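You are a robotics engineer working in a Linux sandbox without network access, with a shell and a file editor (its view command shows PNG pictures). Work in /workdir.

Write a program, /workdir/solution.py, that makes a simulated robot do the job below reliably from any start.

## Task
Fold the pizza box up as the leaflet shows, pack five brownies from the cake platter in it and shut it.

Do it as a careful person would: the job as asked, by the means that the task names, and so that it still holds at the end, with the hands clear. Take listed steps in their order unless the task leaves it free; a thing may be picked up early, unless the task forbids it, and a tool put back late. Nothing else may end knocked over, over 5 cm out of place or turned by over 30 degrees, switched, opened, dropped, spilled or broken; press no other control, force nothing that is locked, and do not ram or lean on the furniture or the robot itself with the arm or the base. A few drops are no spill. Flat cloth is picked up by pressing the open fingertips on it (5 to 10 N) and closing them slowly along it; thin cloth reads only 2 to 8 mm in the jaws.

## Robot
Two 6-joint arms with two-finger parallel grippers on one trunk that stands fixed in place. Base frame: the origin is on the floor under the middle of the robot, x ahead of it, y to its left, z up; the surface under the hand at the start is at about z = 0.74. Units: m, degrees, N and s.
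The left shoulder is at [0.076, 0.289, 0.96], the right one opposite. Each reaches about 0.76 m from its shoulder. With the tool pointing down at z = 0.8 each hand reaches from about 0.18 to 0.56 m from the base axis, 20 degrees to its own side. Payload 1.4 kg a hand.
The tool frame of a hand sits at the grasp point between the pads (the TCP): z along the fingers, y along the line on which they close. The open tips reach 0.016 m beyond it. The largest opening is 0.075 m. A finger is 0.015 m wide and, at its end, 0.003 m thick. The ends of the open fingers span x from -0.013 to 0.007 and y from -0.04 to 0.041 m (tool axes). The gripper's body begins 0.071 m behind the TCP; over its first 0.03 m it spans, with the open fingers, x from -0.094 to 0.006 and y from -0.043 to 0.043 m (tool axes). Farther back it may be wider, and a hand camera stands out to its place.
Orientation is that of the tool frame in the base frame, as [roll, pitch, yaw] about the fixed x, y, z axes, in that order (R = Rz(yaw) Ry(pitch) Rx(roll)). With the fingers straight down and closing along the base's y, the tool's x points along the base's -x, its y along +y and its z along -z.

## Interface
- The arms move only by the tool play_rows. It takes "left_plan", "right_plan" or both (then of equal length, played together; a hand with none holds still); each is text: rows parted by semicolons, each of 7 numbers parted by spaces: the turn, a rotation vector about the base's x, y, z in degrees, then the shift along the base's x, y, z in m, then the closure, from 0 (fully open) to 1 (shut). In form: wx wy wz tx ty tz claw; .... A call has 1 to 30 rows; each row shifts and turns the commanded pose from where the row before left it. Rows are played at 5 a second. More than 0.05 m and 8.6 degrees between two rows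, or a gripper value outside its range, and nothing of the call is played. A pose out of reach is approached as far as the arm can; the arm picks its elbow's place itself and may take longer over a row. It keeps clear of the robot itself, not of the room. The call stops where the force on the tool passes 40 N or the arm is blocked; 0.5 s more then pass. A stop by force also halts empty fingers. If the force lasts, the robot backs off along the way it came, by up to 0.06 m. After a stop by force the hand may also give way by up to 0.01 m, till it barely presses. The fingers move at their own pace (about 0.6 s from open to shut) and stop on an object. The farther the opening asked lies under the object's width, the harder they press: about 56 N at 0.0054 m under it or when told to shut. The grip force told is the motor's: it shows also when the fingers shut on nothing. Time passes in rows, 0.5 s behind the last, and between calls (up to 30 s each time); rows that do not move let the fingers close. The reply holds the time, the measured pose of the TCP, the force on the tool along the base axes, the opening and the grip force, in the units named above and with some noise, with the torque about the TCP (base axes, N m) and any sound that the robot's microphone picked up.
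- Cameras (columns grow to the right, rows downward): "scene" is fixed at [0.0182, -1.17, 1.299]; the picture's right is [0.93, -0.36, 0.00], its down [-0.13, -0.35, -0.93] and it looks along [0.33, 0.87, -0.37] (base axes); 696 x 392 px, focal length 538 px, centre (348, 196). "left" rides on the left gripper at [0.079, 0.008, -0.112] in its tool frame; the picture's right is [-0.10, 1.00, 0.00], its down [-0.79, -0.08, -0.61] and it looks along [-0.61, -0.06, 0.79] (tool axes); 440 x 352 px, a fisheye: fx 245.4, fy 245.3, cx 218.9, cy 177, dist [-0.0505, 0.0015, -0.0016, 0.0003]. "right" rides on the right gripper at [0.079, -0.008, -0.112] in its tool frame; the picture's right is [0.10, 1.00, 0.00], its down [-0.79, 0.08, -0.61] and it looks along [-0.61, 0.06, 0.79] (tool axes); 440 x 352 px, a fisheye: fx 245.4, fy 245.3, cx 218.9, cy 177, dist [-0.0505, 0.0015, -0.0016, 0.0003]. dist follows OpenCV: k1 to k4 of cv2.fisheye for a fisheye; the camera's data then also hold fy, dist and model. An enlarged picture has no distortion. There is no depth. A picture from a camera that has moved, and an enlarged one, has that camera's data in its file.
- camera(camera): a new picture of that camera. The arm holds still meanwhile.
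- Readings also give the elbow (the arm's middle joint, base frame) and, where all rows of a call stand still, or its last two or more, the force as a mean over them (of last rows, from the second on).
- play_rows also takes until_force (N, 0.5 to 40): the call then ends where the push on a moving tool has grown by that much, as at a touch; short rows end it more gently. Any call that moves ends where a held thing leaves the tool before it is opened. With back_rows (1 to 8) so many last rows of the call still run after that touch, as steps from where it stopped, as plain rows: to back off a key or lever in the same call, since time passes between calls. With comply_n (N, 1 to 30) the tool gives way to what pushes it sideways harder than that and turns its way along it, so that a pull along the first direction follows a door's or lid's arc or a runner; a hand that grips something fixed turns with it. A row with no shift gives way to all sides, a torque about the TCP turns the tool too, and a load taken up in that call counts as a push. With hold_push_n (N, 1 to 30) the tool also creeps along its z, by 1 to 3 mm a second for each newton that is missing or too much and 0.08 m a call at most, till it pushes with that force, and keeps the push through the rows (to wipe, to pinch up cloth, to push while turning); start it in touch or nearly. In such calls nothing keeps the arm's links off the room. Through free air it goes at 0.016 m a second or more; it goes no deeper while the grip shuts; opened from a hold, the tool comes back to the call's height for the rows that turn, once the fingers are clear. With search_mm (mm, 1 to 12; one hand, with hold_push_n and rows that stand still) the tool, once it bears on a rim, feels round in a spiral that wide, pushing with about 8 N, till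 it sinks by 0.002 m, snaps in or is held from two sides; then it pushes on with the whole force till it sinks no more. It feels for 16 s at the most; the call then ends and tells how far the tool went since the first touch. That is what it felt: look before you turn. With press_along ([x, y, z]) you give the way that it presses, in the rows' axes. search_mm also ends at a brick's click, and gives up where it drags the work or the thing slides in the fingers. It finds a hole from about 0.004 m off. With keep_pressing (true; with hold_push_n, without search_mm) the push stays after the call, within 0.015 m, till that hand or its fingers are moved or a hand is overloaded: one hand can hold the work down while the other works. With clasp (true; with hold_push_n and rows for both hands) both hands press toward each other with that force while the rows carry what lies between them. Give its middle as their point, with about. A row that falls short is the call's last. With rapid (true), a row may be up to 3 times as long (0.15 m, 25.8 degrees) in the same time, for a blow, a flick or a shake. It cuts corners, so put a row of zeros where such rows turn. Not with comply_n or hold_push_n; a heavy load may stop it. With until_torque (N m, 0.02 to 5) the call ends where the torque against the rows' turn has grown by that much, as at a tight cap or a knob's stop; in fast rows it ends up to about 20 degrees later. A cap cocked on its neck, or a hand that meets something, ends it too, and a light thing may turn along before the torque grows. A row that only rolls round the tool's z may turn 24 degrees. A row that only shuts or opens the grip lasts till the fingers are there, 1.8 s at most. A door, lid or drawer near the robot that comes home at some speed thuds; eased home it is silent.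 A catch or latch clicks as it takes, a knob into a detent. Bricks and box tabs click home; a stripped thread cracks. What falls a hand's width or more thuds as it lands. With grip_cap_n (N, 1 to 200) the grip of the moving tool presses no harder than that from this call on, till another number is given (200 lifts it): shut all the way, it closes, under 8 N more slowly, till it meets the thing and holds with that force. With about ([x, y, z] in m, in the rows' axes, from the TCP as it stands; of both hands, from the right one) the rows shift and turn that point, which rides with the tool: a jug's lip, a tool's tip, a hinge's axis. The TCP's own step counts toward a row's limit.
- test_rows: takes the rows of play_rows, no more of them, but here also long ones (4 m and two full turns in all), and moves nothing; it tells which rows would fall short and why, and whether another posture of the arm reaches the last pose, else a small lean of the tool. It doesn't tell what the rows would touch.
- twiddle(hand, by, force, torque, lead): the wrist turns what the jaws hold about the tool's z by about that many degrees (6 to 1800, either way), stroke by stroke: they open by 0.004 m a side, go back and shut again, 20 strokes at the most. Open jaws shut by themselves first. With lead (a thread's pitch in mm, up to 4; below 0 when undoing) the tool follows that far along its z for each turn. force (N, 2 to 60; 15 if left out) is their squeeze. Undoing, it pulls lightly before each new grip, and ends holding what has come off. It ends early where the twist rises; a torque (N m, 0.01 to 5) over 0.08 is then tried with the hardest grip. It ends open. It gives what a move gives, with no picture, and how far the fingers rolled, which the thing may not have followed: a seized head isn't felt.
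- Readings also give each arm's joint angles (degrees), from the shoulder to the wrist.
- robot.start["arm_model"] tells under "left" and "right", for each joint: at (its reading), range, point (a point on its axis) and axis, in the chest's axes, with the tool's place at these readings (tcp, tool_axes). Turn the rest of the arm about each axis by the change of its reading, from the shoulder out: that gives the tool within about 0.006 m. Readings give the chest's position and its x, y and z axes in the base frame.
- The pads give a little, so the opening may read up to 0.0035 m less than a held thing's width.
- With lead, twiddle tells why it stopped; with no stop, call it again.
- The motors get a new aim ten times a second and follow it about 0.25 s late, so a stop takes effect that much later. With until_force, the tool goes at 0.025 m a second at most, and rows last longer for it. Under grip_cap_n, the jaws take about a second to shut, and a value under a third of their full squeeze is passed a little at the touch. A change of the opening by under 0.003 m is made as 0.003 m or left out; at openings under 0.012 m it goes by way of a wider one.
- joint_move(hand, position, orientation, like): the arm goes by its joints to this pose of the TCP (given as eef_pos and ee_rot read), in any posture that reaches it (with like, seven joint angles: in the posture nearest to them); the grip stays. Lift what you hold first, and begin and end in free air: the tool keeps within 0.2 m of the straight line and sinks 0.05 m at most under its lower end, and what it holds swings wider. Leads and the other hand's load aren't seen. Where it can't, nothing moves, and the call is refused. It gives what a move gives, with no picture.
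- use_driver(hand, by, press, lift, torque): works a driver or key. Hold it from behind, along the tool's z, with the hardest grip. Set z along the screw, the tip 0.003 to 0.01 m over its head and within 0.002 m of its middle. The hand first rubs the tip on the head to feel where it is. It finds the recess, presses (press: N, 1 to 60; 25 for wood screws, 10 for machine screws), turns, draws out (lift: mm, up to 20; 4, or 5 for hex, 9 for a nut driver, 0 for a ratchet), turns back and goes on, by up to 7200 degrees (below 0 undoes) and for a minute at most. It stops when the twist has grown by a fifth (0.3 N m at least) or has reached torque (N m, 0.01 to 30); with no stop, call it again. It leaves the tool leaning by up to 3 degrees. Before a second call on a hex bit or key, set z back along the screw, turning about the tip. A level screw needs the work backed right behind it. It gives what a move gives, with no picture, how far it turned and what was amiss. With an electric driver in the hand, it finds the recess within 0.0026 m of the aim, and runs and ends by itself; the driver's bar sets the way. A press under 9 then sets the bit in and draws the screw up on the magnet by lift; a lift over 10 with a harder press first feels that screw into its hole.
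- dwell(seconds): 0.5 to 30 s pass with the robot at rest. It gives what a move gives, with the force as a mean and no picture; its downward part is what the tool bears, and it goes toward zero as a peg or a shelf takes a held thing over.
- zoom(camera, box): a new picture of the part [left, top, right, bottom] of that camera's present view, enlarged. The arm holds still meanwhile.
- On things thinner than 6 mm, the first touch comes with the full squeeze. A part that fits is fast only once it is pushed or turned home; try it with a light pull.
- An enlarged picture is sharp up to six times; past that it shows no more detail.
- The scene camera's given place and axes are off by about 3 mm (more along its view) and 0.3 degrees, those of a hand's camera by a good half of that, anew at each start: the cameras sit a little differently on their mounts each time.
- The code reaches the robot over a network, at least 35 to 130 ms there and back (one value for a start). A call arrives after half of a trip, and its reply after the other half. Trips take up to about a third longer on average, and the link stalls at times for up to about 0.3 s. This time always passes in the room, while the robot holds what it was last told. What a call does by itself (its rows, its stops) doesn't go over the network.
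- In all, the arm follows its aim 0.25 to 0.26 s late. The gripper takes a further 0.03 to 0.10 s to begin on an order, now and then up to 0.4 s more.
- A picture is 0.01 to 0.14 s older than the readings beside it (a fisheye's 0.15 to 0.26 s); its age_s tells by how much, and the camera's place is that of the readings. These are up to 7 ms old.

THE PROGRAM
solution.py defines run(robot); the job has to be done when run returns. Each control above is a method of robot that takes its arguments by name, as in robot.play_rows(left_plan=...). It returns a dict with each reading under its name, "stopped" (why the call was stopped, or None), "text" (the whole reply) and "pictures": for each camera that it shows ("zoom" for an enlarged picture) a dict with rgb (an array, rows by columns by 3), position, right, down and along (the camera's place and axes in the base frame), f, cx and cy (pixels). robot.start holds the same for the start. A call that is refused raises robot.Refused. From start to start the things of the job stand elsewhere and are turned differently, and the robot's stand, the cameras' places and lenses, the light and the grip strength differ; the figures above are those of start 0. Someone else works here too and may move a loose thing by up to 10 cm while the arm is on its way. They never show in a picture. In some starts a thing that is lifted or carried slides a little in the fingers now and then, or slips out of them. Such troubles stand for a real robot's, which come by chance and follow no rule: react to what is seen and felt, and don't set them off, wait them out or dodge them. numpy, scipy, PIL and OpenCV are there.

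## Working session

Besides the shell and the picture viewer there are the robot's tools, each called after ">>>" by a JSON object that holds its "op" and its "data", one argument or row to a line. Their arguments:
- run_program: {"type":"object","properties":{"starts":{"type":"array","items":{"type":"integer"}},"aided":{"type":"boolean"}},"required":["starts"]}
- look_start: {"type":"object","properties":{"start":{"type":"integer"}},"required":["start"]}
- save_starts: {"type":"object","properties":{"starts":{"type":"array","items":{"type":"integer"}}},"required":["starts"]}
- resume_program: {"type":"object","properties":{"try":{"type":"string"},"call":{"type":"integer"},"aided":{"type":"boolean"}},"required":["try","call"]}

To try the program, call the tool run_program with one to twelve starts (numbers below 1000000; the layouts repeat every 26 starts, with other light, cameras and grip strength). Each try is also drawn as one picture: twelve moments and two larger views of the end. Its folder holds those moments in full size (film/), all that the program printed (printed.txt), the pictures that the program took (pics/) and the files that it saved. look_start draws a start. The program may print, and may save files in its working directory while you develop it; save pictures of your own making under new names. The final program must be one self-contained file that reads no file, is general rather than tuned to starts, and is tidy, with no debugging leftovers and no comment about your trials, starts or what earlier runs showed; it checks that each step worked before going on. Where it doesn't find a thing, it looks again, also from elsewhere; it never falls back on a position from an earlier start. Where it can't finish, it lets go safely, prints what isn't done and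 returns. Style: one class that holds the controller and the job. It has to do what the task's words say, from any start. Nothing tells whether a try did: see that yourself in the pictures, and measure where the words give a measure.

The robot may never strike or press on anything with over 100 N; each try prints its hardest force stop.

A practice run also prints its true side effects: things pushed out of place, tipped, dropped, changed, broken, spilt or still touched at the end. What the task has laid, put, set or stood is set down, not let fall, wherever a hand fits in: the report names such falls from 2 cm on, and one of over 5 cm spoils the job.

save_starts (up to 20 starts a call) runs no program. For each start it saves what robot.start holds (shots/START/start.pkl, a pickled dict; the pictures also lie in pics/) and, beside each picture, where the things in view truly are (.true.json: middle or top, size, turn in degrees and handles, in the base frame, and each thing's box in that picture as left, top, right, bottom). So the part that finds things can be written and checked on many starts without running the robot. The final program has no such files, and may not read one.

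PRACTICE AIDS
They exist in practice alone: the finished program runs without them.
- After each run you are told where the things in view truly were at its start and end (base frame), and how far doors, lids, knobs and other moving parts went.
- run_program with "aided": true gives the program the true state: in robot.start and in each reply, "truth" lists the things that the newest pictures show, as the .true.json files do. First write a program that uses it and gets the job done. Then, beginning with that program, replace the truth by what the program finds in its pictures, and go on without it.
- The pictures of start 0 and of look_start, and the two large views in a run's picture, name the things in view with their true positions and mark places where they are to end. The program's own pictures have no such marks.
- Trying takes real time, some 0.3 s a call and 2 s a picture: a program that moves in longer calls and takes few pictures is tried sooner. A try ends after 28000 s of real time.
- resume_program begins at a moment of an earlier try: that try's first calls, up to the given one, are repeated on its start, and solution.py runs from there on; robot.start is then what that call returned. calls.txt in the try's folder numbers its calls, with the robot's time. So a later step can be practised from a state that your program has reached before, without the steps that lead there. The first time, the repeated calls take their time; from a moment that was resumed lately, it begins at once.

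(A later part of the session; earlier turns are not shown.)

```bash
cd /workdir; ls; wc -l src/*.py dev/rep/*.py; cat /tmp/e.py; cat dev/mk.sh; ls /tmp/*.py
```

```text
dev
pics
runs
shots
solution.py
src
start0
   348 src/a_head.py
   245 src/b_see.py
   197 src/c_move.py
   206 src/d_job.py
   165 src/e_two.py
   114 src/f_wall.py
   210 src/g_lid.py
   167 src/h_pack.py
    91 src/i_shut.py
     4 src/z_run.py
     2 dev/rep/geo.py
   348 dev/rep/head0.py
    74 dev/rep/lab.py
    15 dev/rep/run.py
   254 dev/rep/world.py
  2440 total
def run(robot): main(robot, lambda j: j.go(), retire=True)
#!/bin/bash
cd /workdir; cat src/[a-y]_*.py dev/wrap.py $1 > solution.py; cp solution.py /tmp/job.py; python3 -m py_compile solution.py && rm -rf __pycache__
/tmp/dry.py
/tmp/e.py
/tmp/fit.py
/tmp/fit2.py
/tmp/fit3.py
/tmp/fit4.py
/tmp/fit5.py
/tmp/fit6.py
/tmp/head.py
/tmp/job.py
/tmp/job_old.py
/tmp/p.py
/tmp/p1.py
/tmp/p2.py
/tmp/q.py
/tmp/r.py
/tmp/s1.py
/tmp/sub.py
/tmp/t.py
/tmp/t2.py
/tmp/t3.py
/tmp/u.py
/tmp/v1.py
/tmp/v2.py
```

```bash
cd /workdir; cat src/a_head.py
```

```text
"""Fold a pizza box from its flat blank, pack five brownies in it and shut it.

Frames: "base" is the robot's frame. The "box" frame sits on the table under the middle of the box's floor,
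with X across the box (away from the robot), Y toward its front wall and Z up. Lengths are in m, forces in N,
angles in degrees except in the arm's joints and in the estimator's state, which are in radians.
"""
import re
from collections import namedtuple
from functools import partial
from itertools import product

import cv2
import numpy as np
from scipy.ndimage import center_of_mass, map_coordinates
from scipy.spatial.transform import Rotation

HANDS = ('left', 'right')
OTHER = {'left': 'right', 'right': 'left'}
SIDE = {'left': 1, 'right': -1}
X, Y, Z = np.eye(3)
TABLE = 0.74
CARD = 0.003
OPEN = 0.075
TIP = np.array([-0.001, 0, 0.016])      # between the fingers' ends, in the tool frame
NONE = np.zeros(3)


# ---------------------------------------------------------------- rotations

def vec(*values):
    return np.array(values, float)


def spin(rotvec):
    """Rotation matrix of a rotation vector in radians. Like the functions of the arms, it also takes stacks."""
    rotvec = np.asarray(rotvec, float)
    return np.reshape([cv2.Rodrigues(row)[0] for row in rotvec.reshape(-1, 3)], (*rotvec.shape, 3))


def turn(axis, degrees):
    return spin(np.radians(degrees)[..., None] * axis)


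def apply(matrix, vector):
    return (matrix @ vector[..., None])[..., 0]


def undo(matrix):
    return np.swapaxes(matrix, -1, -2)


def cross(a, b):
    a, b = np.asarray(a), np.asarray(b)
    return a[..., [1, 2, 0]] * b[..., [2, 0, 1]] - a[..., [2, 0, 1]] * b[..., [1, 2, 0]]


def rotvec_of(matrix):
    return Rotation.from_matrix(matrix).as_rotvec()


def cos(degrees):
    return np.cos(np.radians(degrees))


def sin(degrees):
    return np.sin(np.radians(degrees))


def attitude(yaw=0, pitch=0, roll=0):
    """Tool pointing down. At yaw 0 it closes along Y, with its camera toward -X; pitch swings the tips to +X."""
    return turn(Z, yaw) @ turn(Y, -pitch) @ turn(X, roll) @ np.diag([-1.0, 1.0, -1.0])


# ---------------------------------------------------------------- the arms

UPPER_ARM, FOREARM, WRIST, ELBOW_BEND = 0.264, 0.25224, 0.074, np.radians(13.76)
WRIST_TO_TCP = vec(0.044, 0, 0.1663)
JOINT_RANGE = np.radians([[-148, 148], [-88, 118], [2, 175], [-88, 88], [-88, 88], [-118, 118]])
STIFFNESS = vec(80, 80, 80, 10, 10, 10)                    # of the motors, N m / rad
BORNE = np.triu(np.ones((6, 6))) * vec(0, 1.5, 1.0, 0.45, 0.4, 0.8)      # the links' masses that each joint bears
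FLEX = 0.07                                                # of the links, as a share of the motors' give
MOST_STRAIN = 0.084                                        # a command farther from the tool counts as a blocked arm
FRICTION_LAG = np.radians([0.23, 0.6, 0.36, 0.28, 0.35, 0.28])
# The robot keeps the commanded hand (these points of it, in the tool frame) away from a ledge of its trunk.
HULL = np.array([[x, side * y, z] for side in (-1, 1) for x, y, z in (
    (0.004, 0.04, 0.012), (0.004, 0.05, -0.03), (-0.035, 0.054, -0.029), (-0.093, 0.06, -0.063), (0.004, 0.061, -0.058),
    (-0.092, 0.023, -0.095), (0.004, 0.035, -0.104), (0.042, 0.003, -0.135), (0.097, 0.002, -0.124), (-0.052, 0.036, -0.203))])
LEDGE = vec(0, 0, 0.8295), vec(0.144, 1, 0.0255)           # its middle and half size
COLUMN = vec(0, 0, -0.03), vec(0.05, 0.06, 0.09)           # the same for the foot of each arm, from its root
POLE = vec(-0.055, 0)                                      # an upright between the arms
LEDGE_GAP = 0.024
CORNERS = np.array([corner for corner in product((-1, 0, 1), repeat=3) if corner.count(0) < 2])
# Each arm is kept out of boxes round the other hand (middles and half sizes in its tool frame), and out of balls
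# along the other arm (mixtures of its elbow, its two wrist joints and the end of the wrist's motor).
BULK = (np.array([[-0.035, 0, -0.03], [-0.048, 0, -0.092], [0.067, 0, -0.13]]),
        np.array([[0.042, 0.012, 0.045], [0.058, 0.07, 0.012], [0.034, 0.005, 0.023]]))
BALLS = np.array([[0.67, 0.33, 0, 0], [0.44, 0.56, 0, 0], [0.2, 0.8, 0, 0], [0, 1, 0, 0], [0, 0.1, 0.9, 0], [0, 0.1, -0.1, 1]])
BALL = 0.036


def outside(points, middle, half):
    """How far points are from a box."""
    x, y, z = (np.abs(points[..., k] - middle[..., k]) - half[..., k] for k in range(3))
    return np.sqrt(sum(np.maximum(part, 0) ** 2 for part in (x, y, z))) + np.minimum(np.maximum(np.maximum(x, y), z), 0)


def finger_faces(width):
    """The wedge that holds both fingers, in the tool frame: outward normals and their distances."""
    normals = np.array([[0, 0, 1], [1, 0, 0], [-1, 0, 0.6], [0, 1, 0.2], [0, -1, 0.2], [0, 0, -1]])
    lengths = np.linalg.norm(normals, axis=1)
    return normals / lengths[:, None], vec(0.016, 0.007, 0.0196, width / 2 + 0.0062, width / 2 + 0.0062, 0.071) / lengths


def forward(root, q):
    """TCP position and orientation, Jacobian, the joints' torque from the arm's weight, and the arm's balls."""
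    q = np.moveaxis(q, -1, 0)[..., None]
    swing = spin(q[0] * Z)
    outward, across, up = swing[..., 0], swing[..., 1], swing[..., 2]
    shoulder = root + 0.02 * outward
    elbow = shoulder + UPPER_ARM * (np.sin(q[1]) * outward + np.cos(q[1]) * Z)
    slope = q[1] + q[2] - ELBOW_BEND
    wrist = elbow + FOREARM * (np.sin(slope) * outward + np.cos(slope) * Z)
    link = swing @ spin((q[1] + q[2] + q[3]) * Y)
    centre = wrist + WRIST * link[..., 2]
    tool = link @ spin(q[4] * X) @ spin(q[5] * Z)
    tcp = centre + tool @ WRIST_TO_TCP
    points = np.stack([shoulder - 0.02 * outward, shoulder, elbow, wrist, centre, centre], -2)
    axes = np.stack([up, across, across, across, link[..., 0], tool[..., 2]], -2)
    jacobian = undo(np.concatenate([cross(axes, tcp[..., None, :] - points), axes], -1))
    middles = np.stack([shoulder, (shoulder + elbow) / 2, (elbow + wrist) / 2, centre, centre, (centre + tcp) / 2], -2)
    moments = BORNE @ middles - BORNE.sum(1)[:, None] * points
    balls = BALLS @ np.stack([elbow, wrist, centre, centre - 0.068 * link[..., 0]], -2)
    return tcp, tool, jacobian, (cross(moments, -9.8 * Z) * axes).sum(-1), balls


def inverse(root, tcp, tool):
    """Joint angles for a TCP pose, and how many m of reach are to spare."""
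    x, y, z = np.moveaxis(tcp - tool @ WRIST_TO_TCP - root, -1, 0)
    swing = np.arctan2(y, x)
    local = spin(-swing[..., None] * Z) @ tool
    pitch = np.arctan2(local[..., 0, 2], local[..., 2, 2]) % (2 * np.pi)
    out, up = np.hypot(x, y) - 0.02 - WRIST * np.sin(pitch), z - WRIST * np.cos(pitch)
    bend = np.arccos(np.clip((out ** 2 + up ** 2 - UPPER_ARM ** 2 - FOREARM ** 2) / (2 * UPPER_ARM * FOREARM), -1, 1))
    shoulder = np.arctan2(out, up) - np.arctan2(FOREARM * np.sin(bend), UPPER_ARM + FOREARM * np.cos(bend))
    elbow = bend + ELBOW_BEND
    q = np.stack([swing, shoulder, elbow, pitch - shoulder - elbow, -np.arcsin(np.clip(local[..., 1, 2], -1, 1)),
                  np.arctan2(local[..., 1, 0], local[..., 1, 1])], -1)
    return q, UPPER_ARM + FOREARM - np.hypot(out, up)


# ---------------------------------------------------------------- the blank

Panel = namedtuple('Panel', 'parent hinge outward outline')


def make_panels():
    """The blank's panels as it lies flat, parents before their children."""
    def both(*half):
        return list(half) + [(-x, y) for x, y in half[::-1]]

    panels = {
        'floor': (None, (0, 0), (0, 1), both((0.0964, 0.1015), (0.0964, -0.1015))),
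        'front wall': ('floor', (0, 0.1015), (0, 1), both((0.098, 0.1525), (0.098, 0.1015))),
        'wall top': ('front wall', (0, 0.1525), (0, 1), both((0.094, 0.1593), (0.094, 0.1525))),
        'inner wall': ('wall top', (0, 0.1593), (0, 1), both(
            (0.035, 0.2075), (0.037, 0.2105), (0.07, 0.2105), (0.072, 0.2075), (0.094, 0.2075), (0.094, 0.1593))),
        'back wall': ('floor', (0, -0.1015), (0, -1), both((0.097, -0.1015), (0.097, -0.1525))),
        'lid': ('back wall', (0, -0.1525), (0, -1), both((0.0935, -0.1525), (0.0935, -0.3457))),
        'flap': ('lid', (0, -0.3457), (0, -1), both((0.088, -0.3457), (0.076, -0.3887))),
    }
    for side, k in (('far', 1), ('near', -1)):
        for name, parent, hinge, outward, outline in (
                ('side', 'floor', (0.0964, 0), (1, 0),
                 [(0.0964, 0.099), (0.148, 0.099), (0.148, -0.099), (0.0964, -0.099)]),
                ('front ear', side + ' side', (0.123, 0.098), (0, 1),
                 [(0.0995, 0.098), (0.0995, 0.1597), (0.136, 0.1597), (0.146, 0.14), (0.146, 0.098)]),
                ('back ear', side + ' side', (0.123, -0.098), (0, -1),
                 [(0.0995, -0.098), (0.0995, -0.157), (0.136, -0.157), (0.146, -0.137), (0.146, -0.098)]),
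                ('wing', 'lid', (0.092, -0.265), (1, 0),
                 [(0.092, -0.159), (0.101, -0.1605), (0.109, -0.1655), (0.118, -0.1745), (0.1275, -0.1885),
                  (0.1355, -0.205), (0.1355, -0.322), (0.092, -0.34)])):
            panels[side + ' ' + name] = (parent, (k * hinge[0], hinge[1]), (k * outward[0], outward[1]),
                                         [(k * x, y) for x, y in outline])
    return {name: Panel(parent, vec(*hinge, 0), vec(*outward, 0), np.c_[outline, np.zeros(len(outline))])
            for name, (parent, hinge, outward, outline) in panels.items()}


def make_rim(spacing=0.005):
    """Points along all the panels' edges: panel number, place, direction along and out of the edge."""
    rim = []
    for number, panel in enumerate(PANELS.values()):
        corners = panel.outline
        sense = np.sign(cross(corners, np.roll(corners, -1, 0)).sum())
        for a, b in zip(corners, np.roll(corners, -1, 0)):
            length = np.linalg.norm(b - a)
            count, along = int(length / spacing), (b - a) / length
            rim += [(number, a + (b - a) * (i + 0.5) / count, along, sense * cross(along, Z)) for i in range(count)]
    return [np.array(column) for column in zip(*rim)]


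def make_stencils():
    """Each panel's shape on a grid of 1 mm, with the flat blank's origin at (400, 400)."""
    stencils = np.zeros((len(PANELS), 800, 800), np.uint8)
    for stencil, panel in zip(stencils, PANELS.values()):
        cv2.fillPoly(stencil, [np.round(panel.outline[:, :2] * 1000 + 400).astype(np.int32)], 1)
    return stencils.astype(bool)


def hangs_on(name, hinge):
    return name is not None and (name == hinge or hangs_on(PANELS[name].parent, hinge))


PANELS = make_panels()
NAMES = list(PANELS)
HINGES = NAMES[1:]
SIDES = ('far side', 'near side')
EARS = ('far back ear', 'near back ear', 'far front ear', 'near front ear')
MOVED_BY = np.array([[hangs_on(name, hinge) for hinge in HINGES] for name in NAMES])
RIM_PANEL, RIM_POINT, RIM_ALONG, RIM_OUT = make_rim()
STENCILS = make_stencils()


def fold_blank(angles):
    """Rotation and shift that take each panel from the flat blank into the box frame, for hinge angles in rad."""
    turns, shifts = [np.eye(3)], [CARD / 2 * Z]
    for name, angle in zip(HINGES, angles):
        panel = PANELS[name]
        parent = NAMES.index(panel.parent)
        local = spin(angle * cross(panel.outward, Z))
        turns.append(turns[parent] @ local)
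        shifts.append(shifts[parent] + turns[parent] @ (panel.hinge - local @ panel.hinge))
    return np.array(turns), np.array(shifts)


def cast(shape, origin, rays):
    """How far along each ray the first panel is met, in units of the ray's length; inf where there is none."""
    nearest = np.full(len(rays), np.inf)
    for stencil, rotation, shift in zip(STENCILS, *shape):
        start, way = (origin - shift) @ rotation, rays @ rotation
        reach = -start[2] / np.where(np.abs(way[:, 2]) < 1e-9, 1e-9, way[:, 2])
        cell = np.clip((start[:2] + reach[:, None] * way[:, :2]) * 1000 + 400.5, 0, 799).astype(int)
        nearest = np.where(stencil[cell[:, 1], cell[:, 0]] & (reach > 0), np.minimum(nearest, reach), nearest)
    return nearest


def outline_from(shape, eye):
    """The edge points that are seen from eye: panel number, place, direction along the edge, and whether the
    surroundings rather than more card lie behind them."""
    turns, shifts = shape[0][RIM_PANEL], shape[1][RIM_PANEL]
    point, along, out = (np.einsum('nij,nj->ni', turns, v) for v in (RIM_POINT, RIM_ALONG, RIM_OUT))
    point, normal = point + shifts, turns[:, :, 2]
    aside = cross(along, point - eye)
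    aside *= (np.where((aside * out).sum(1) < 0, -1, 1) / np.linalg.norm(aside, axis=1))[:, None]
    distance = np.linalg.norm(point - eye, axis=1)
    margin = (0.001 + distance * 0.012)[:, None] * aside
    outside, inside = (cast(shape, eye, point + k * margin - eye) for k in (1, -1))
    gap = 0.012 / distance
    seen = (outside > 1 + gap) & (inside > 1 - gap) & np.isfinite(inside)
    point = point + CARD / 2 * np.sign((aside * normal).sum(1))[:, None] * normal
    return RIM_PANEL[seen], point[seen], aside[seen], along[seen], np.isinf(outside[seen])


# ---------------------------------------------------------------- pictures

def project(picture, points):
    """Pixels of points that are given in the axes of a fisheye camera."""
    radius = np.hypot(points[..., 0], points[..., 1]) + 1e-12
    angle = np.arctan2(radius, points[..., 2])
    scale = angle * np.polyval([*picture['dist'][::-1], 1], angle ** 2) / radius
    return np.stack([picture['f'] * points[..., 0] * scale + picture['cx'],
                     picture['fy'] * points[..., 1] * scale + picture['cy']], -1)


def sample(image, pixels):
    return map_coordinates(image, [pixels[..., 1], pixels[..., 0]], order=1, cval=0)


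def colour_planes(rgb):
    """Red minus blue, the same as a share of both, and brightness."""
    smooth = cv2.GaussianBlur(rgb.astype(np.float32), (0, 0), 0.7)
    red, blue = smooth[..., 0], smooth[..., 2]
    return red - blue, (red - blue) / (red + blue + 8), smooth.max(2)


def find_edges(planes, pixels, normals, reach):
    """Look along each normal for the step from card to its surroundings: offset, found, and open to view."""
    steps = np.arange(-reach - 3, reach + 3.01, 0.5)
    lines = pixels[:, None] + steps[:, None] * normals[:, None]
    tint, warmth, light = (sample(plane, lines) for plane in planes)
    drop = tint[:, 4:-8] - tint[:, 8:-4]
    valid = (warmth[:, :-12] > 0.14) & (warmth[:, 12:] < 0.12) & (light[:, 12:] > DARK)
    best = (drop * valid * (1 - 0.3 * np.abs(steps[6:-6]) / reach)).argmax(1)
    rows, inner = np.arange(len(best)), np.clip(best, 1, drop.shape[1] - 2)
    before, peak, after = (drop[rows, inner + k] for k in (-1, 0, 1))
    offset = steps[inner + 6] + 0.5 * np.clip(0.5 * (before - after) / np.minimum(before - 2 * peak + after, -1e-3), -1, 1)
    middle = len(steps) // 2
    clear = (light[:, middle + 6] > DARK) & ((light[:, middle - 6] > DARK) | (warmth[:, middle - 6] > 0.14))
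    return offset, valid[rows, inner] & (peak > 10) & (best == inner), clear


def find_fingertip(planes, pixel):
    """Apex of the dark finger that ends near pixel, or None unless it stands out against card all round."""
    left, top = np.round(pixel).astype(int) - 14
    _, warmth, light = (cv2.resize(plane[top:top + 28, left:left + 28], None, fx=4, fy=4) for plane in planes)
    ground, finger = np.median(light[:16]), np.percentile(light[-16:], 10)
    dark = light < (ground + finger) / 2
    if ground < finger + 60 or dark[:16].any() or np.mean(warmth[~dark] > 0.14) < 0.93:
        return None
    labels = cv2.connectedComponents(dark.astype(np.uint8))[1]
    rows, columns = np.nonzero(labels == np.bincount(labels[dark]).argmax())
    return vec(left + (columns[rows < rows.min() + 4].mean() + 0.5) / 4 - 0.5, top + rows.min() / 4 - 0.5)


def find_cake(rgb):
    """Where a picture shows a brownie's top, which is redder than card."""
    red, green, blue = np.moveaxis(cv2.GaussianBlur(rgb.astype(np.float32), (0, 0), 1), -1, 0)
    return ((red - blue > 0.14 * (red + blue)) & (green - blue < 0.44 * (red - blue)) & (red > 70)).astype(np.float32)


def find_squares(mask, side):
    """Squares of this side in a mask: row, column, turn in degrees, and how well each stands out (1 at the best)."""
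    half = side
    inside = np.abs(np.indices((2 * half + 1,) * 2) - half).max(0) / (side / 2)
    template = (np.clip((1 - inside) * side / 2 + 0.5, 0, 1) * 2 - (inside < 1.3)).astype(np.float32) / side ** 2
    yaws = np.arange(-42, 46, 3)
    scores = np.array([cv2.filter2D(mask, -1, cv2.warpAffine(template, cv2.getRotationMatrix2D((half, half), float(yaw), 1),
                                                             template.shape)) for yaw in yaws])
    best, found = scores.max(0), []
    while best.max() > 0.45:
        row, column = np.unravel_index(best.argmax(), best.shape)
        peak = np.maximum(best - best.max() + 0.04, 0) * (np.abs(np.indices(best.shape).T - (row, column)).max(-1).T < side / 3)
        found.append((*center_of_mass(peak), yaws[scores[:, row, column].argmax()], best.max()))
        cv2.circle(best, (int(column), int(row)), int(0.85 * side), 0, -1)
    return np.reshape(found, (-1, 4))


DARK = 75
BROWNIE = vec(0.048, 0.048, 0.02)
PLATTER = 0.007                     # how high the brownies lie on it

# The estimator's state. Per arm: joint offsets, sag per N m, shift of its root, shift and turn of its camera.
ARM = {'left': slice(0, 21), 'right': slice(21, 42)}
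ARM_SPREAD = np.r_[np.radians([2, 2, 2, 4, 3, 3]), 0, 0.002, 0.002, 0.008, 0.008, 0.004, [0.006] * 3, [0.002] * 3, [0.004] * 3]
BOX = slice(42, 45)                 # x, y and yaw of the box frame
FOLDS = slice(45, 59)               # the hinges' angles
WOBBLE = slice(59, 65)              # what the arm's model misses in a single picture
TILT = 65                           # how far the box is tipped on its front edge
WOBBLE_SPREAD = np.r_[[0.001] * 3, [0.004] * 3]
```

```bash
cd /workdir; cat src/b_see.py
```

```text
class GiveUp(Exception):
    """The job cannot be carried on."""


Way = namedtuple('Way', 'tcp tool width wrench')                # a waypoint: true pose, opening, push on the world
Choice = namedtuple('Choice', 'cost hand phases')               # one way to do a step; phases() gives lists of waypoints
Brace = namedtuple('Brace', 'spot tool press')                  # how shut fingers hold the box down, in the box frame


def stack(ways):
    return Way(*map(np.array, zip(*ways)))


def lifted(way, height):
    """The same pose, so much higher and touching nothing."""
    return way._replace(tcp=way.tcp + height * Z, wrench=0 * way.wrench)


class PizzaBoxJob:
    """Estimates where the box and the hands truly are, moves the soft arms, and does the job."""

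    def __init__(self, robot):
        self.robot, self.reading = robot, robot.start
        self.root = {hand: vec(0.06, y, 0) + robot.start['chest position'] for hand, y in zip(HANDS, (0.3, -0.3))}
        self.state = np.zeros(TILT + 1)
        self.state[BOX] = 0.4, 0, 0
        self.spread = np.diag(np.r_[ARM_SPREAD, ARM_SPREAD, 0.2, 0.2, 0.5, [0.003] * len(HINGES), WOBBLE_SPREAD, 0] ** 2)
        self.sighted, self.loose, self.clicks, self.holding = set(), [], 0, False
        self.table_edge = self.platter_edge = None
        self.lag = {hand: np.zeros(6) for hand in HANDS}
        self.aim, self.command, self.joints, self.bracing = {}, {}, {}, {}
        for hand in HANDS:
            self.rebase(hand, self.width(hand), stopped=True)

    # ------------------------------------------------------------ where things are

    def width(self, hand):
        return self.reading[hand + '_grip_width']

    def read_pose(self, hand):
        return (np.array(self.reading[hand + '_eef_pos']),
                Rotation.from_euler('xyz', self.reading[hand + '_ee_rot'], degrees=True).as_matrix())

    def true_pose(self, hand, state=None, loaded=False):
        """The TCP's pose in the base frame, with the arm's errors taken out of the reading."""
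        errors = (self.state if state is None else state)[ARM[hand]]
        q = inverse(self.root[hand], *self.read_pose(hand))[0]
        jacobian, weight = forward(self.root[hand], q)[2:4]
        q = q + errors[:6] + errors[6:12] * weight
        if loaded:
            q = q + FLEX * jacobian.T @ np.r_[self.reading[hand + '_contact_force'], self.reading[hand + '_ft_torque']] / STIFFNESS
        return forward(self.root[hand] + errors[12:15], q)[:2]

    def box_frame(self, state=None):
        x, y, yaw, tilt = (self.state if state is None else state)[np.r_[BOX, TILT]]
        level = spin(yaw * Z)
        axes = level @ spin(-tilt * X)
        return vec(x, y, TABLE) + (level - axes) @ (0.103 * Y), axes

    def in_box(self, hand, tip):
        """Where a point of the tool is in the box frame, and the tool's orientation there."""
        tcp, tool = self.true_pose(hand, loaded=True)
        origin, axes = self.box_frame()
        return (tcp + tool @ tip - origin) @ axes, axes.T @ tool

    def angle(self, hinge):
        return np.degrees(self.state[FOLDS][HINGES.index(hinge)])

    def doubt(self, hinge):
        index = FOLDS.start + HINGES.index(hinge)
        return np.degrees(np.sqrt(self.spread[index, index]))

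    def reset(self, index, value, spread):
        """Put a fresh guess in the place of a part of the state."""
        index = np.atleast_1d(np.arange(len(self.state))[index])
        self.state[index] = value
        self.spread[index, :] = self.spread[:, index] = 0
        self.spread[index, index] = np.square(spread)

    def expect(self, hinge, degrees, spread):
        self.reset(FOLDS.start + HINGES.index(hinge), np.radians(degrees), np.radians(spread))

    def disturb(self, shift=0.006, degrees=2):
        """The box has been touched and may have slid by about so much."""
        self.spread[BOX, BOX] += np.diag(vec(shift, shift, np.radians(degrees)) ** 2)
        self.spread[FOLDS, FOLDS] += np.diag(np.radians(1.5 * (self.state[FOLDS] > 0.1)) ** 2)

    def mount(self, hand, picture, state):
        """The camera's place and axes in the tool frame."""
        tcp, tool = self.read_pose(hand)
        errors = state[ARM[hand]]
        axes = tool.T @ np.stack([picture['right'], picture['down'], picture['along']], 1)
        return (picture['position'] - tcp) @ tool + errors[15:18], spin(errors[18:21]) @ axes

    def eye(self, hand, picture, state):
        """The camera's place and axes in the base frame."""
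        tcp, tool = self.true_pose(hand, state, loaded=np.any(self.aim[hand].wrench))
        place, axes = self.mount(hand, picture, state)
        return tcp + tool @ place + state[WOBBLE][:3], spin(state[WOBBLE][3:]) @ tool @ axes

    def eye_in_box(self, hand, picture, state):
        place, axes = self.eye(hand, picture, state)
        origin, box = self.box_frame(state)
        return (place - origin) @ box, box.T @ axes

    def slopes(self, function, state, hand):
        """Derivatives of a function of the state, by the entries that bear on this hand's camera."""
        value = function(state)
        result = np.zeros((len(value), len(state)))
        for index in np.r_[ARM[hand], BOX, WOBBLE, TILT]:
            nudged = state.copy()
            nudged[index] += 1e-5
            result[:, index] = (function(nudged) - value) / 1e-5
        return result

    def solve(self, state, slopes, misses, weights):
        """One step of the iterated Kalman filter: the state and spread that explain the misses at state."""
        information = slopes.T @ (slopes * weights[:, None])
        spread = np.linalg.solve(np.eye(len(state)) + self.spread @ information, self.spread)
        step = spread @ (slopes.T @ (weights * (misses + slopes @ (state - self.state))))
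        return self.state + step, (spread + spread.T) / 2

    def learn_fingertips(self, hand, picture):
        """Calibrate the camera's mount on the two fingertips, if both are seen against the card."""
        tips = np.array([[0.0058, side * (self.width(hand) / 2 + 0.002), 0.0148] for side in (-1, 1)])

        def pixels(state):
            place, axes = self.mount(hand, picture, state)
            return project(picture, (tips - place) @ axes).ravel()

        planes = colour_planes(picture['rgb'])
        found = [find_fingertip(planes, pixel) for pixel in pixels(self.state).reshape(2, 2)]
        if all(pixel is not None for pixel in found):
            misses = np.ravel(found) - pixels(self.state)
            if np.abs(misses).max() < 11:
                self.state, self.spread = self.solve(self.state, self.slopes(pixels, self.state, hand), misses,
                                                     1 / vec(2, 1, 2, 1) ** 2)

    def fit(self, hand, picture, state, reaches):
        """Fit the box's outline to a picture, from a first guess: state, spread, share and count of matches."""
        planes = colour_planes(picture['rgb'])
        spread = self.spread
        for reach in reaches:
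            place, axes = self.eye_in_box(hand, picture, state)
            shape = fold_blank(state[FOLDS])
            panel, point, aside, along, bare = outline_from(shape, place)
            panel, point, aside, along = panel[bare], point[bare], aside[bare], along[bare]
            pixel = project(picture, (point - place) @ axes)
            gradient = np.stack([project(picture, (point + 1e-5 * e - place) @ axes) - pixel for e in np.eye(3)], -1) / 1e-5
            normal = np.einsum('nij,nj->ni', gradient, along)[:, ::-1] * [-1, 1]
            normal *= (np.sign(np.einsum('ni,nij,nj->n', normal, gradient, aside)) / np.linalg.norm(normal, axis=1))[:, None]
            offset, found, clear = find_edges(planes, pixel, normal, reach)
            if found.sum() < 12:
                return state, spread, 0, 0
            pull = np.einsum('ni,nij->nj', normal, gradient)[found]
            panel, point, offset = panel[found], point[found], offset[found]

            def pose(trial):
                moved, turned = self.eye_in_box(hand, picture, trial)
                return np.r_[moved, rotvec_of(turned @ axes.T)]

            slopes = -np.c_[pull, cross(point - place, pull)] @ self.slopes(pose, state, hand)
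            for number, hinge in enumerate(HINGES):
                rotation, shift = shape[0][number + 1], shape[1][number + 1]
                swing = cross(rotation @ cross(PANELS[hinge].outward, Z), point - rotation @ PANELS[hinge].hinge - shift)
                slopes[:, FOLDS.start + number] = (pull * swing).sum(1) * MOVED_BY[panel, number]
            better = state
            for _ in range(3):
                left = offset - slopes @ (better - state)
                weights = 1 / (1 + (left / (reach / 4)) ** 2) / max(1.2, reach / 2) ** 2
                better, spread = self.solve(state, slopes, offset, weights)
            state = better
        matches = np.sum(np.abs(left) < 1.5)
        return state, spread, matches / max(np.sum(clear | found), 1), matches

    def from_above(self, hand, picture, height, corner, size, pitch):
        """The picture as laid on a level plane: rows run along the base's x and columns along its y."""
        place, axes = self.eye(hand, picture, self.state)
        rows, columns = np.indices(size)
        points = np.stack([corner[0] + rows * pitch, corner[1] + columns * pitch, np.full(size, TABLE + height)], -1)
        pixels = project(picture, (points - place) @ axes).astype(np.float32)
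        return cv2.remap(picture['rgb'], pixels[..., 0], pixels[..., 1], cv2.INTER_LINEAR)

    def search(self, hand, picture):
        """Guesses of the state, with the box wherever on the table its shape matches the picture best."""
        pitch, corner, half = 0.005, vec(-0.3, -0.85), 90
        _, warmth, light = colour_planes(self.from_above(hand, picture, CARD, corner, (280, 340), pitch))
        evidence = np.where(warmth > 0.13, 1, np.where(light > DARK, -1, 0)).astype(np.float32)
        eye = self.eye_in_box(hand, picture, self.state)[0]
        grid = np.stack([*(np.indices((2 * half + 1,) * 2) - half) * pitch, np.zeros((2 * half + 1,) * 2)], -1)
        shadow = np.isfinite(cast(fold_blank(self.state[FOLDS]), eye, grid.reshape(-1, 3) - eye))
        shadow = shadow.reshape(grid.shape[:2]).astype(np.float32)
        template = 2 * shadow - cv2.dilate(shadow, np.ones((9, 9)))
        guesses = []
        for yaw in range(-60, 61, 4):
            turned = cv2.warpAffine(template, cv2.getRotationMatrix2D((half, half), yaw, 1), template.shape)
            _, score, _, (column, row) = cv2.minMaxLoc(cv2.matchTemplate(evidence, turned, cv2.TM_CCORR))
            guesses.append((score, *(corner + (vec(row, column) + half) * pitch), np.radians(yaw)))
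        return max(guesses)[1:]

    def scan(self, hand, picture, state, hinge):
        """The state with this hinge at the angle whose silhouette agrees best with the picture."""
        _, warmth, light = colour_planes(picture['rgb'])
        place, axes = self.eye_in_box(hand, picture, state)
        index, moved = FOLDS.start + HINGES.index(hinge), MOVED_BY[RIM_PANEL, HINGES.index(hinge)]
        trials = np.repeat(state[None], 41, 0)
        trials[:, index] = np.maximum(self.state[index] + np.radians(self.doubt(hinge)) * np.linspace(-3, 3, 41), -0.7 * ('ear' in hinge))
        shapes = [fold_blank(trial[FOLDS]) for trial in trials]
        owner, inset = RIM_PANEL[moved][::2], (RIM_POINT - 0.002 * RIM_OUT)[moved][::2]
        rays = np.concatenate([np.einsum('nij,nj->ni', turns[owner], inset) + shifts[owner] for turns, shifts in shapes]) - place
        pixels = project(picture, rays @ axes)
        evidence = np.where(sample(warmth, pixels) > 0.13, 1, np.where(sample(light, pixels) > DARK, -1, 0))
        scores = vec(*(evidence @ np.isfinite(cast(shape, place, rays)) for shape in shapes))
        return trials[np.argmax(scores - np.linspace(-3, 3, 41) ** 2)]

    def observe(self, hand, picture):
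        """Update the estimate from a picture. Tells whether the box was found in it."""
        self.reset(WOBBLE, 0, WOBBLE_SPREAD)
        kept = self.state.copy(), self.spread.copy()
        for anew in (True,) if hand not in self.sighted else (False, True):
            state = self.state.copy()
            if anew:
                state[BOX] = self.search(hand, picture)
                if hand in self.sighted or not self.sighted or np.linalg.norm((state - self.state)[BOX] * [1, 1, 0.3]) > 0.06:
                    self.reset(BOX, state[BOX], vec(0.03, 0.03, 0.1))
            state = self.fit(hand, picture, state, (28, 20, 12, 7) if anew else (14, 8, 5))[0]
            for hinge in HINGES:
                if self.doubt(hinge) > 5:
                    state = self.scan(hand, picture, state, hinge)
            state, spread, share, matches = self.fit(hand, picture, state, (7, 4, 3, 3))
            self.match = share, matches, anew
            if share > 0.6 and matches > 40:
                self.state, self.spread = state, spread
                self.sighted.add(hand)
                return True
        self.state, self.spread = kept
        return False

    def find_brownies(self, hand, picture, height, near, reach):
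        """The brownies that lie so high over the table, within reach (x, y) of a place: x, y, yaw and certainty."""
        pitch, corner = 0.002, near - reach - BROWNIE[0]
        view = self.from_above(hand, picture, height + BROWNIE[2], corner, tuple((2 * (near - corner) / pitch).astype(int)), pitch)
        return find_squares(find_cake(view), round(BROWNIE[0] / pitch)) * [pitch, pitch, 1, 1] + [*corner, 0, 0]
```

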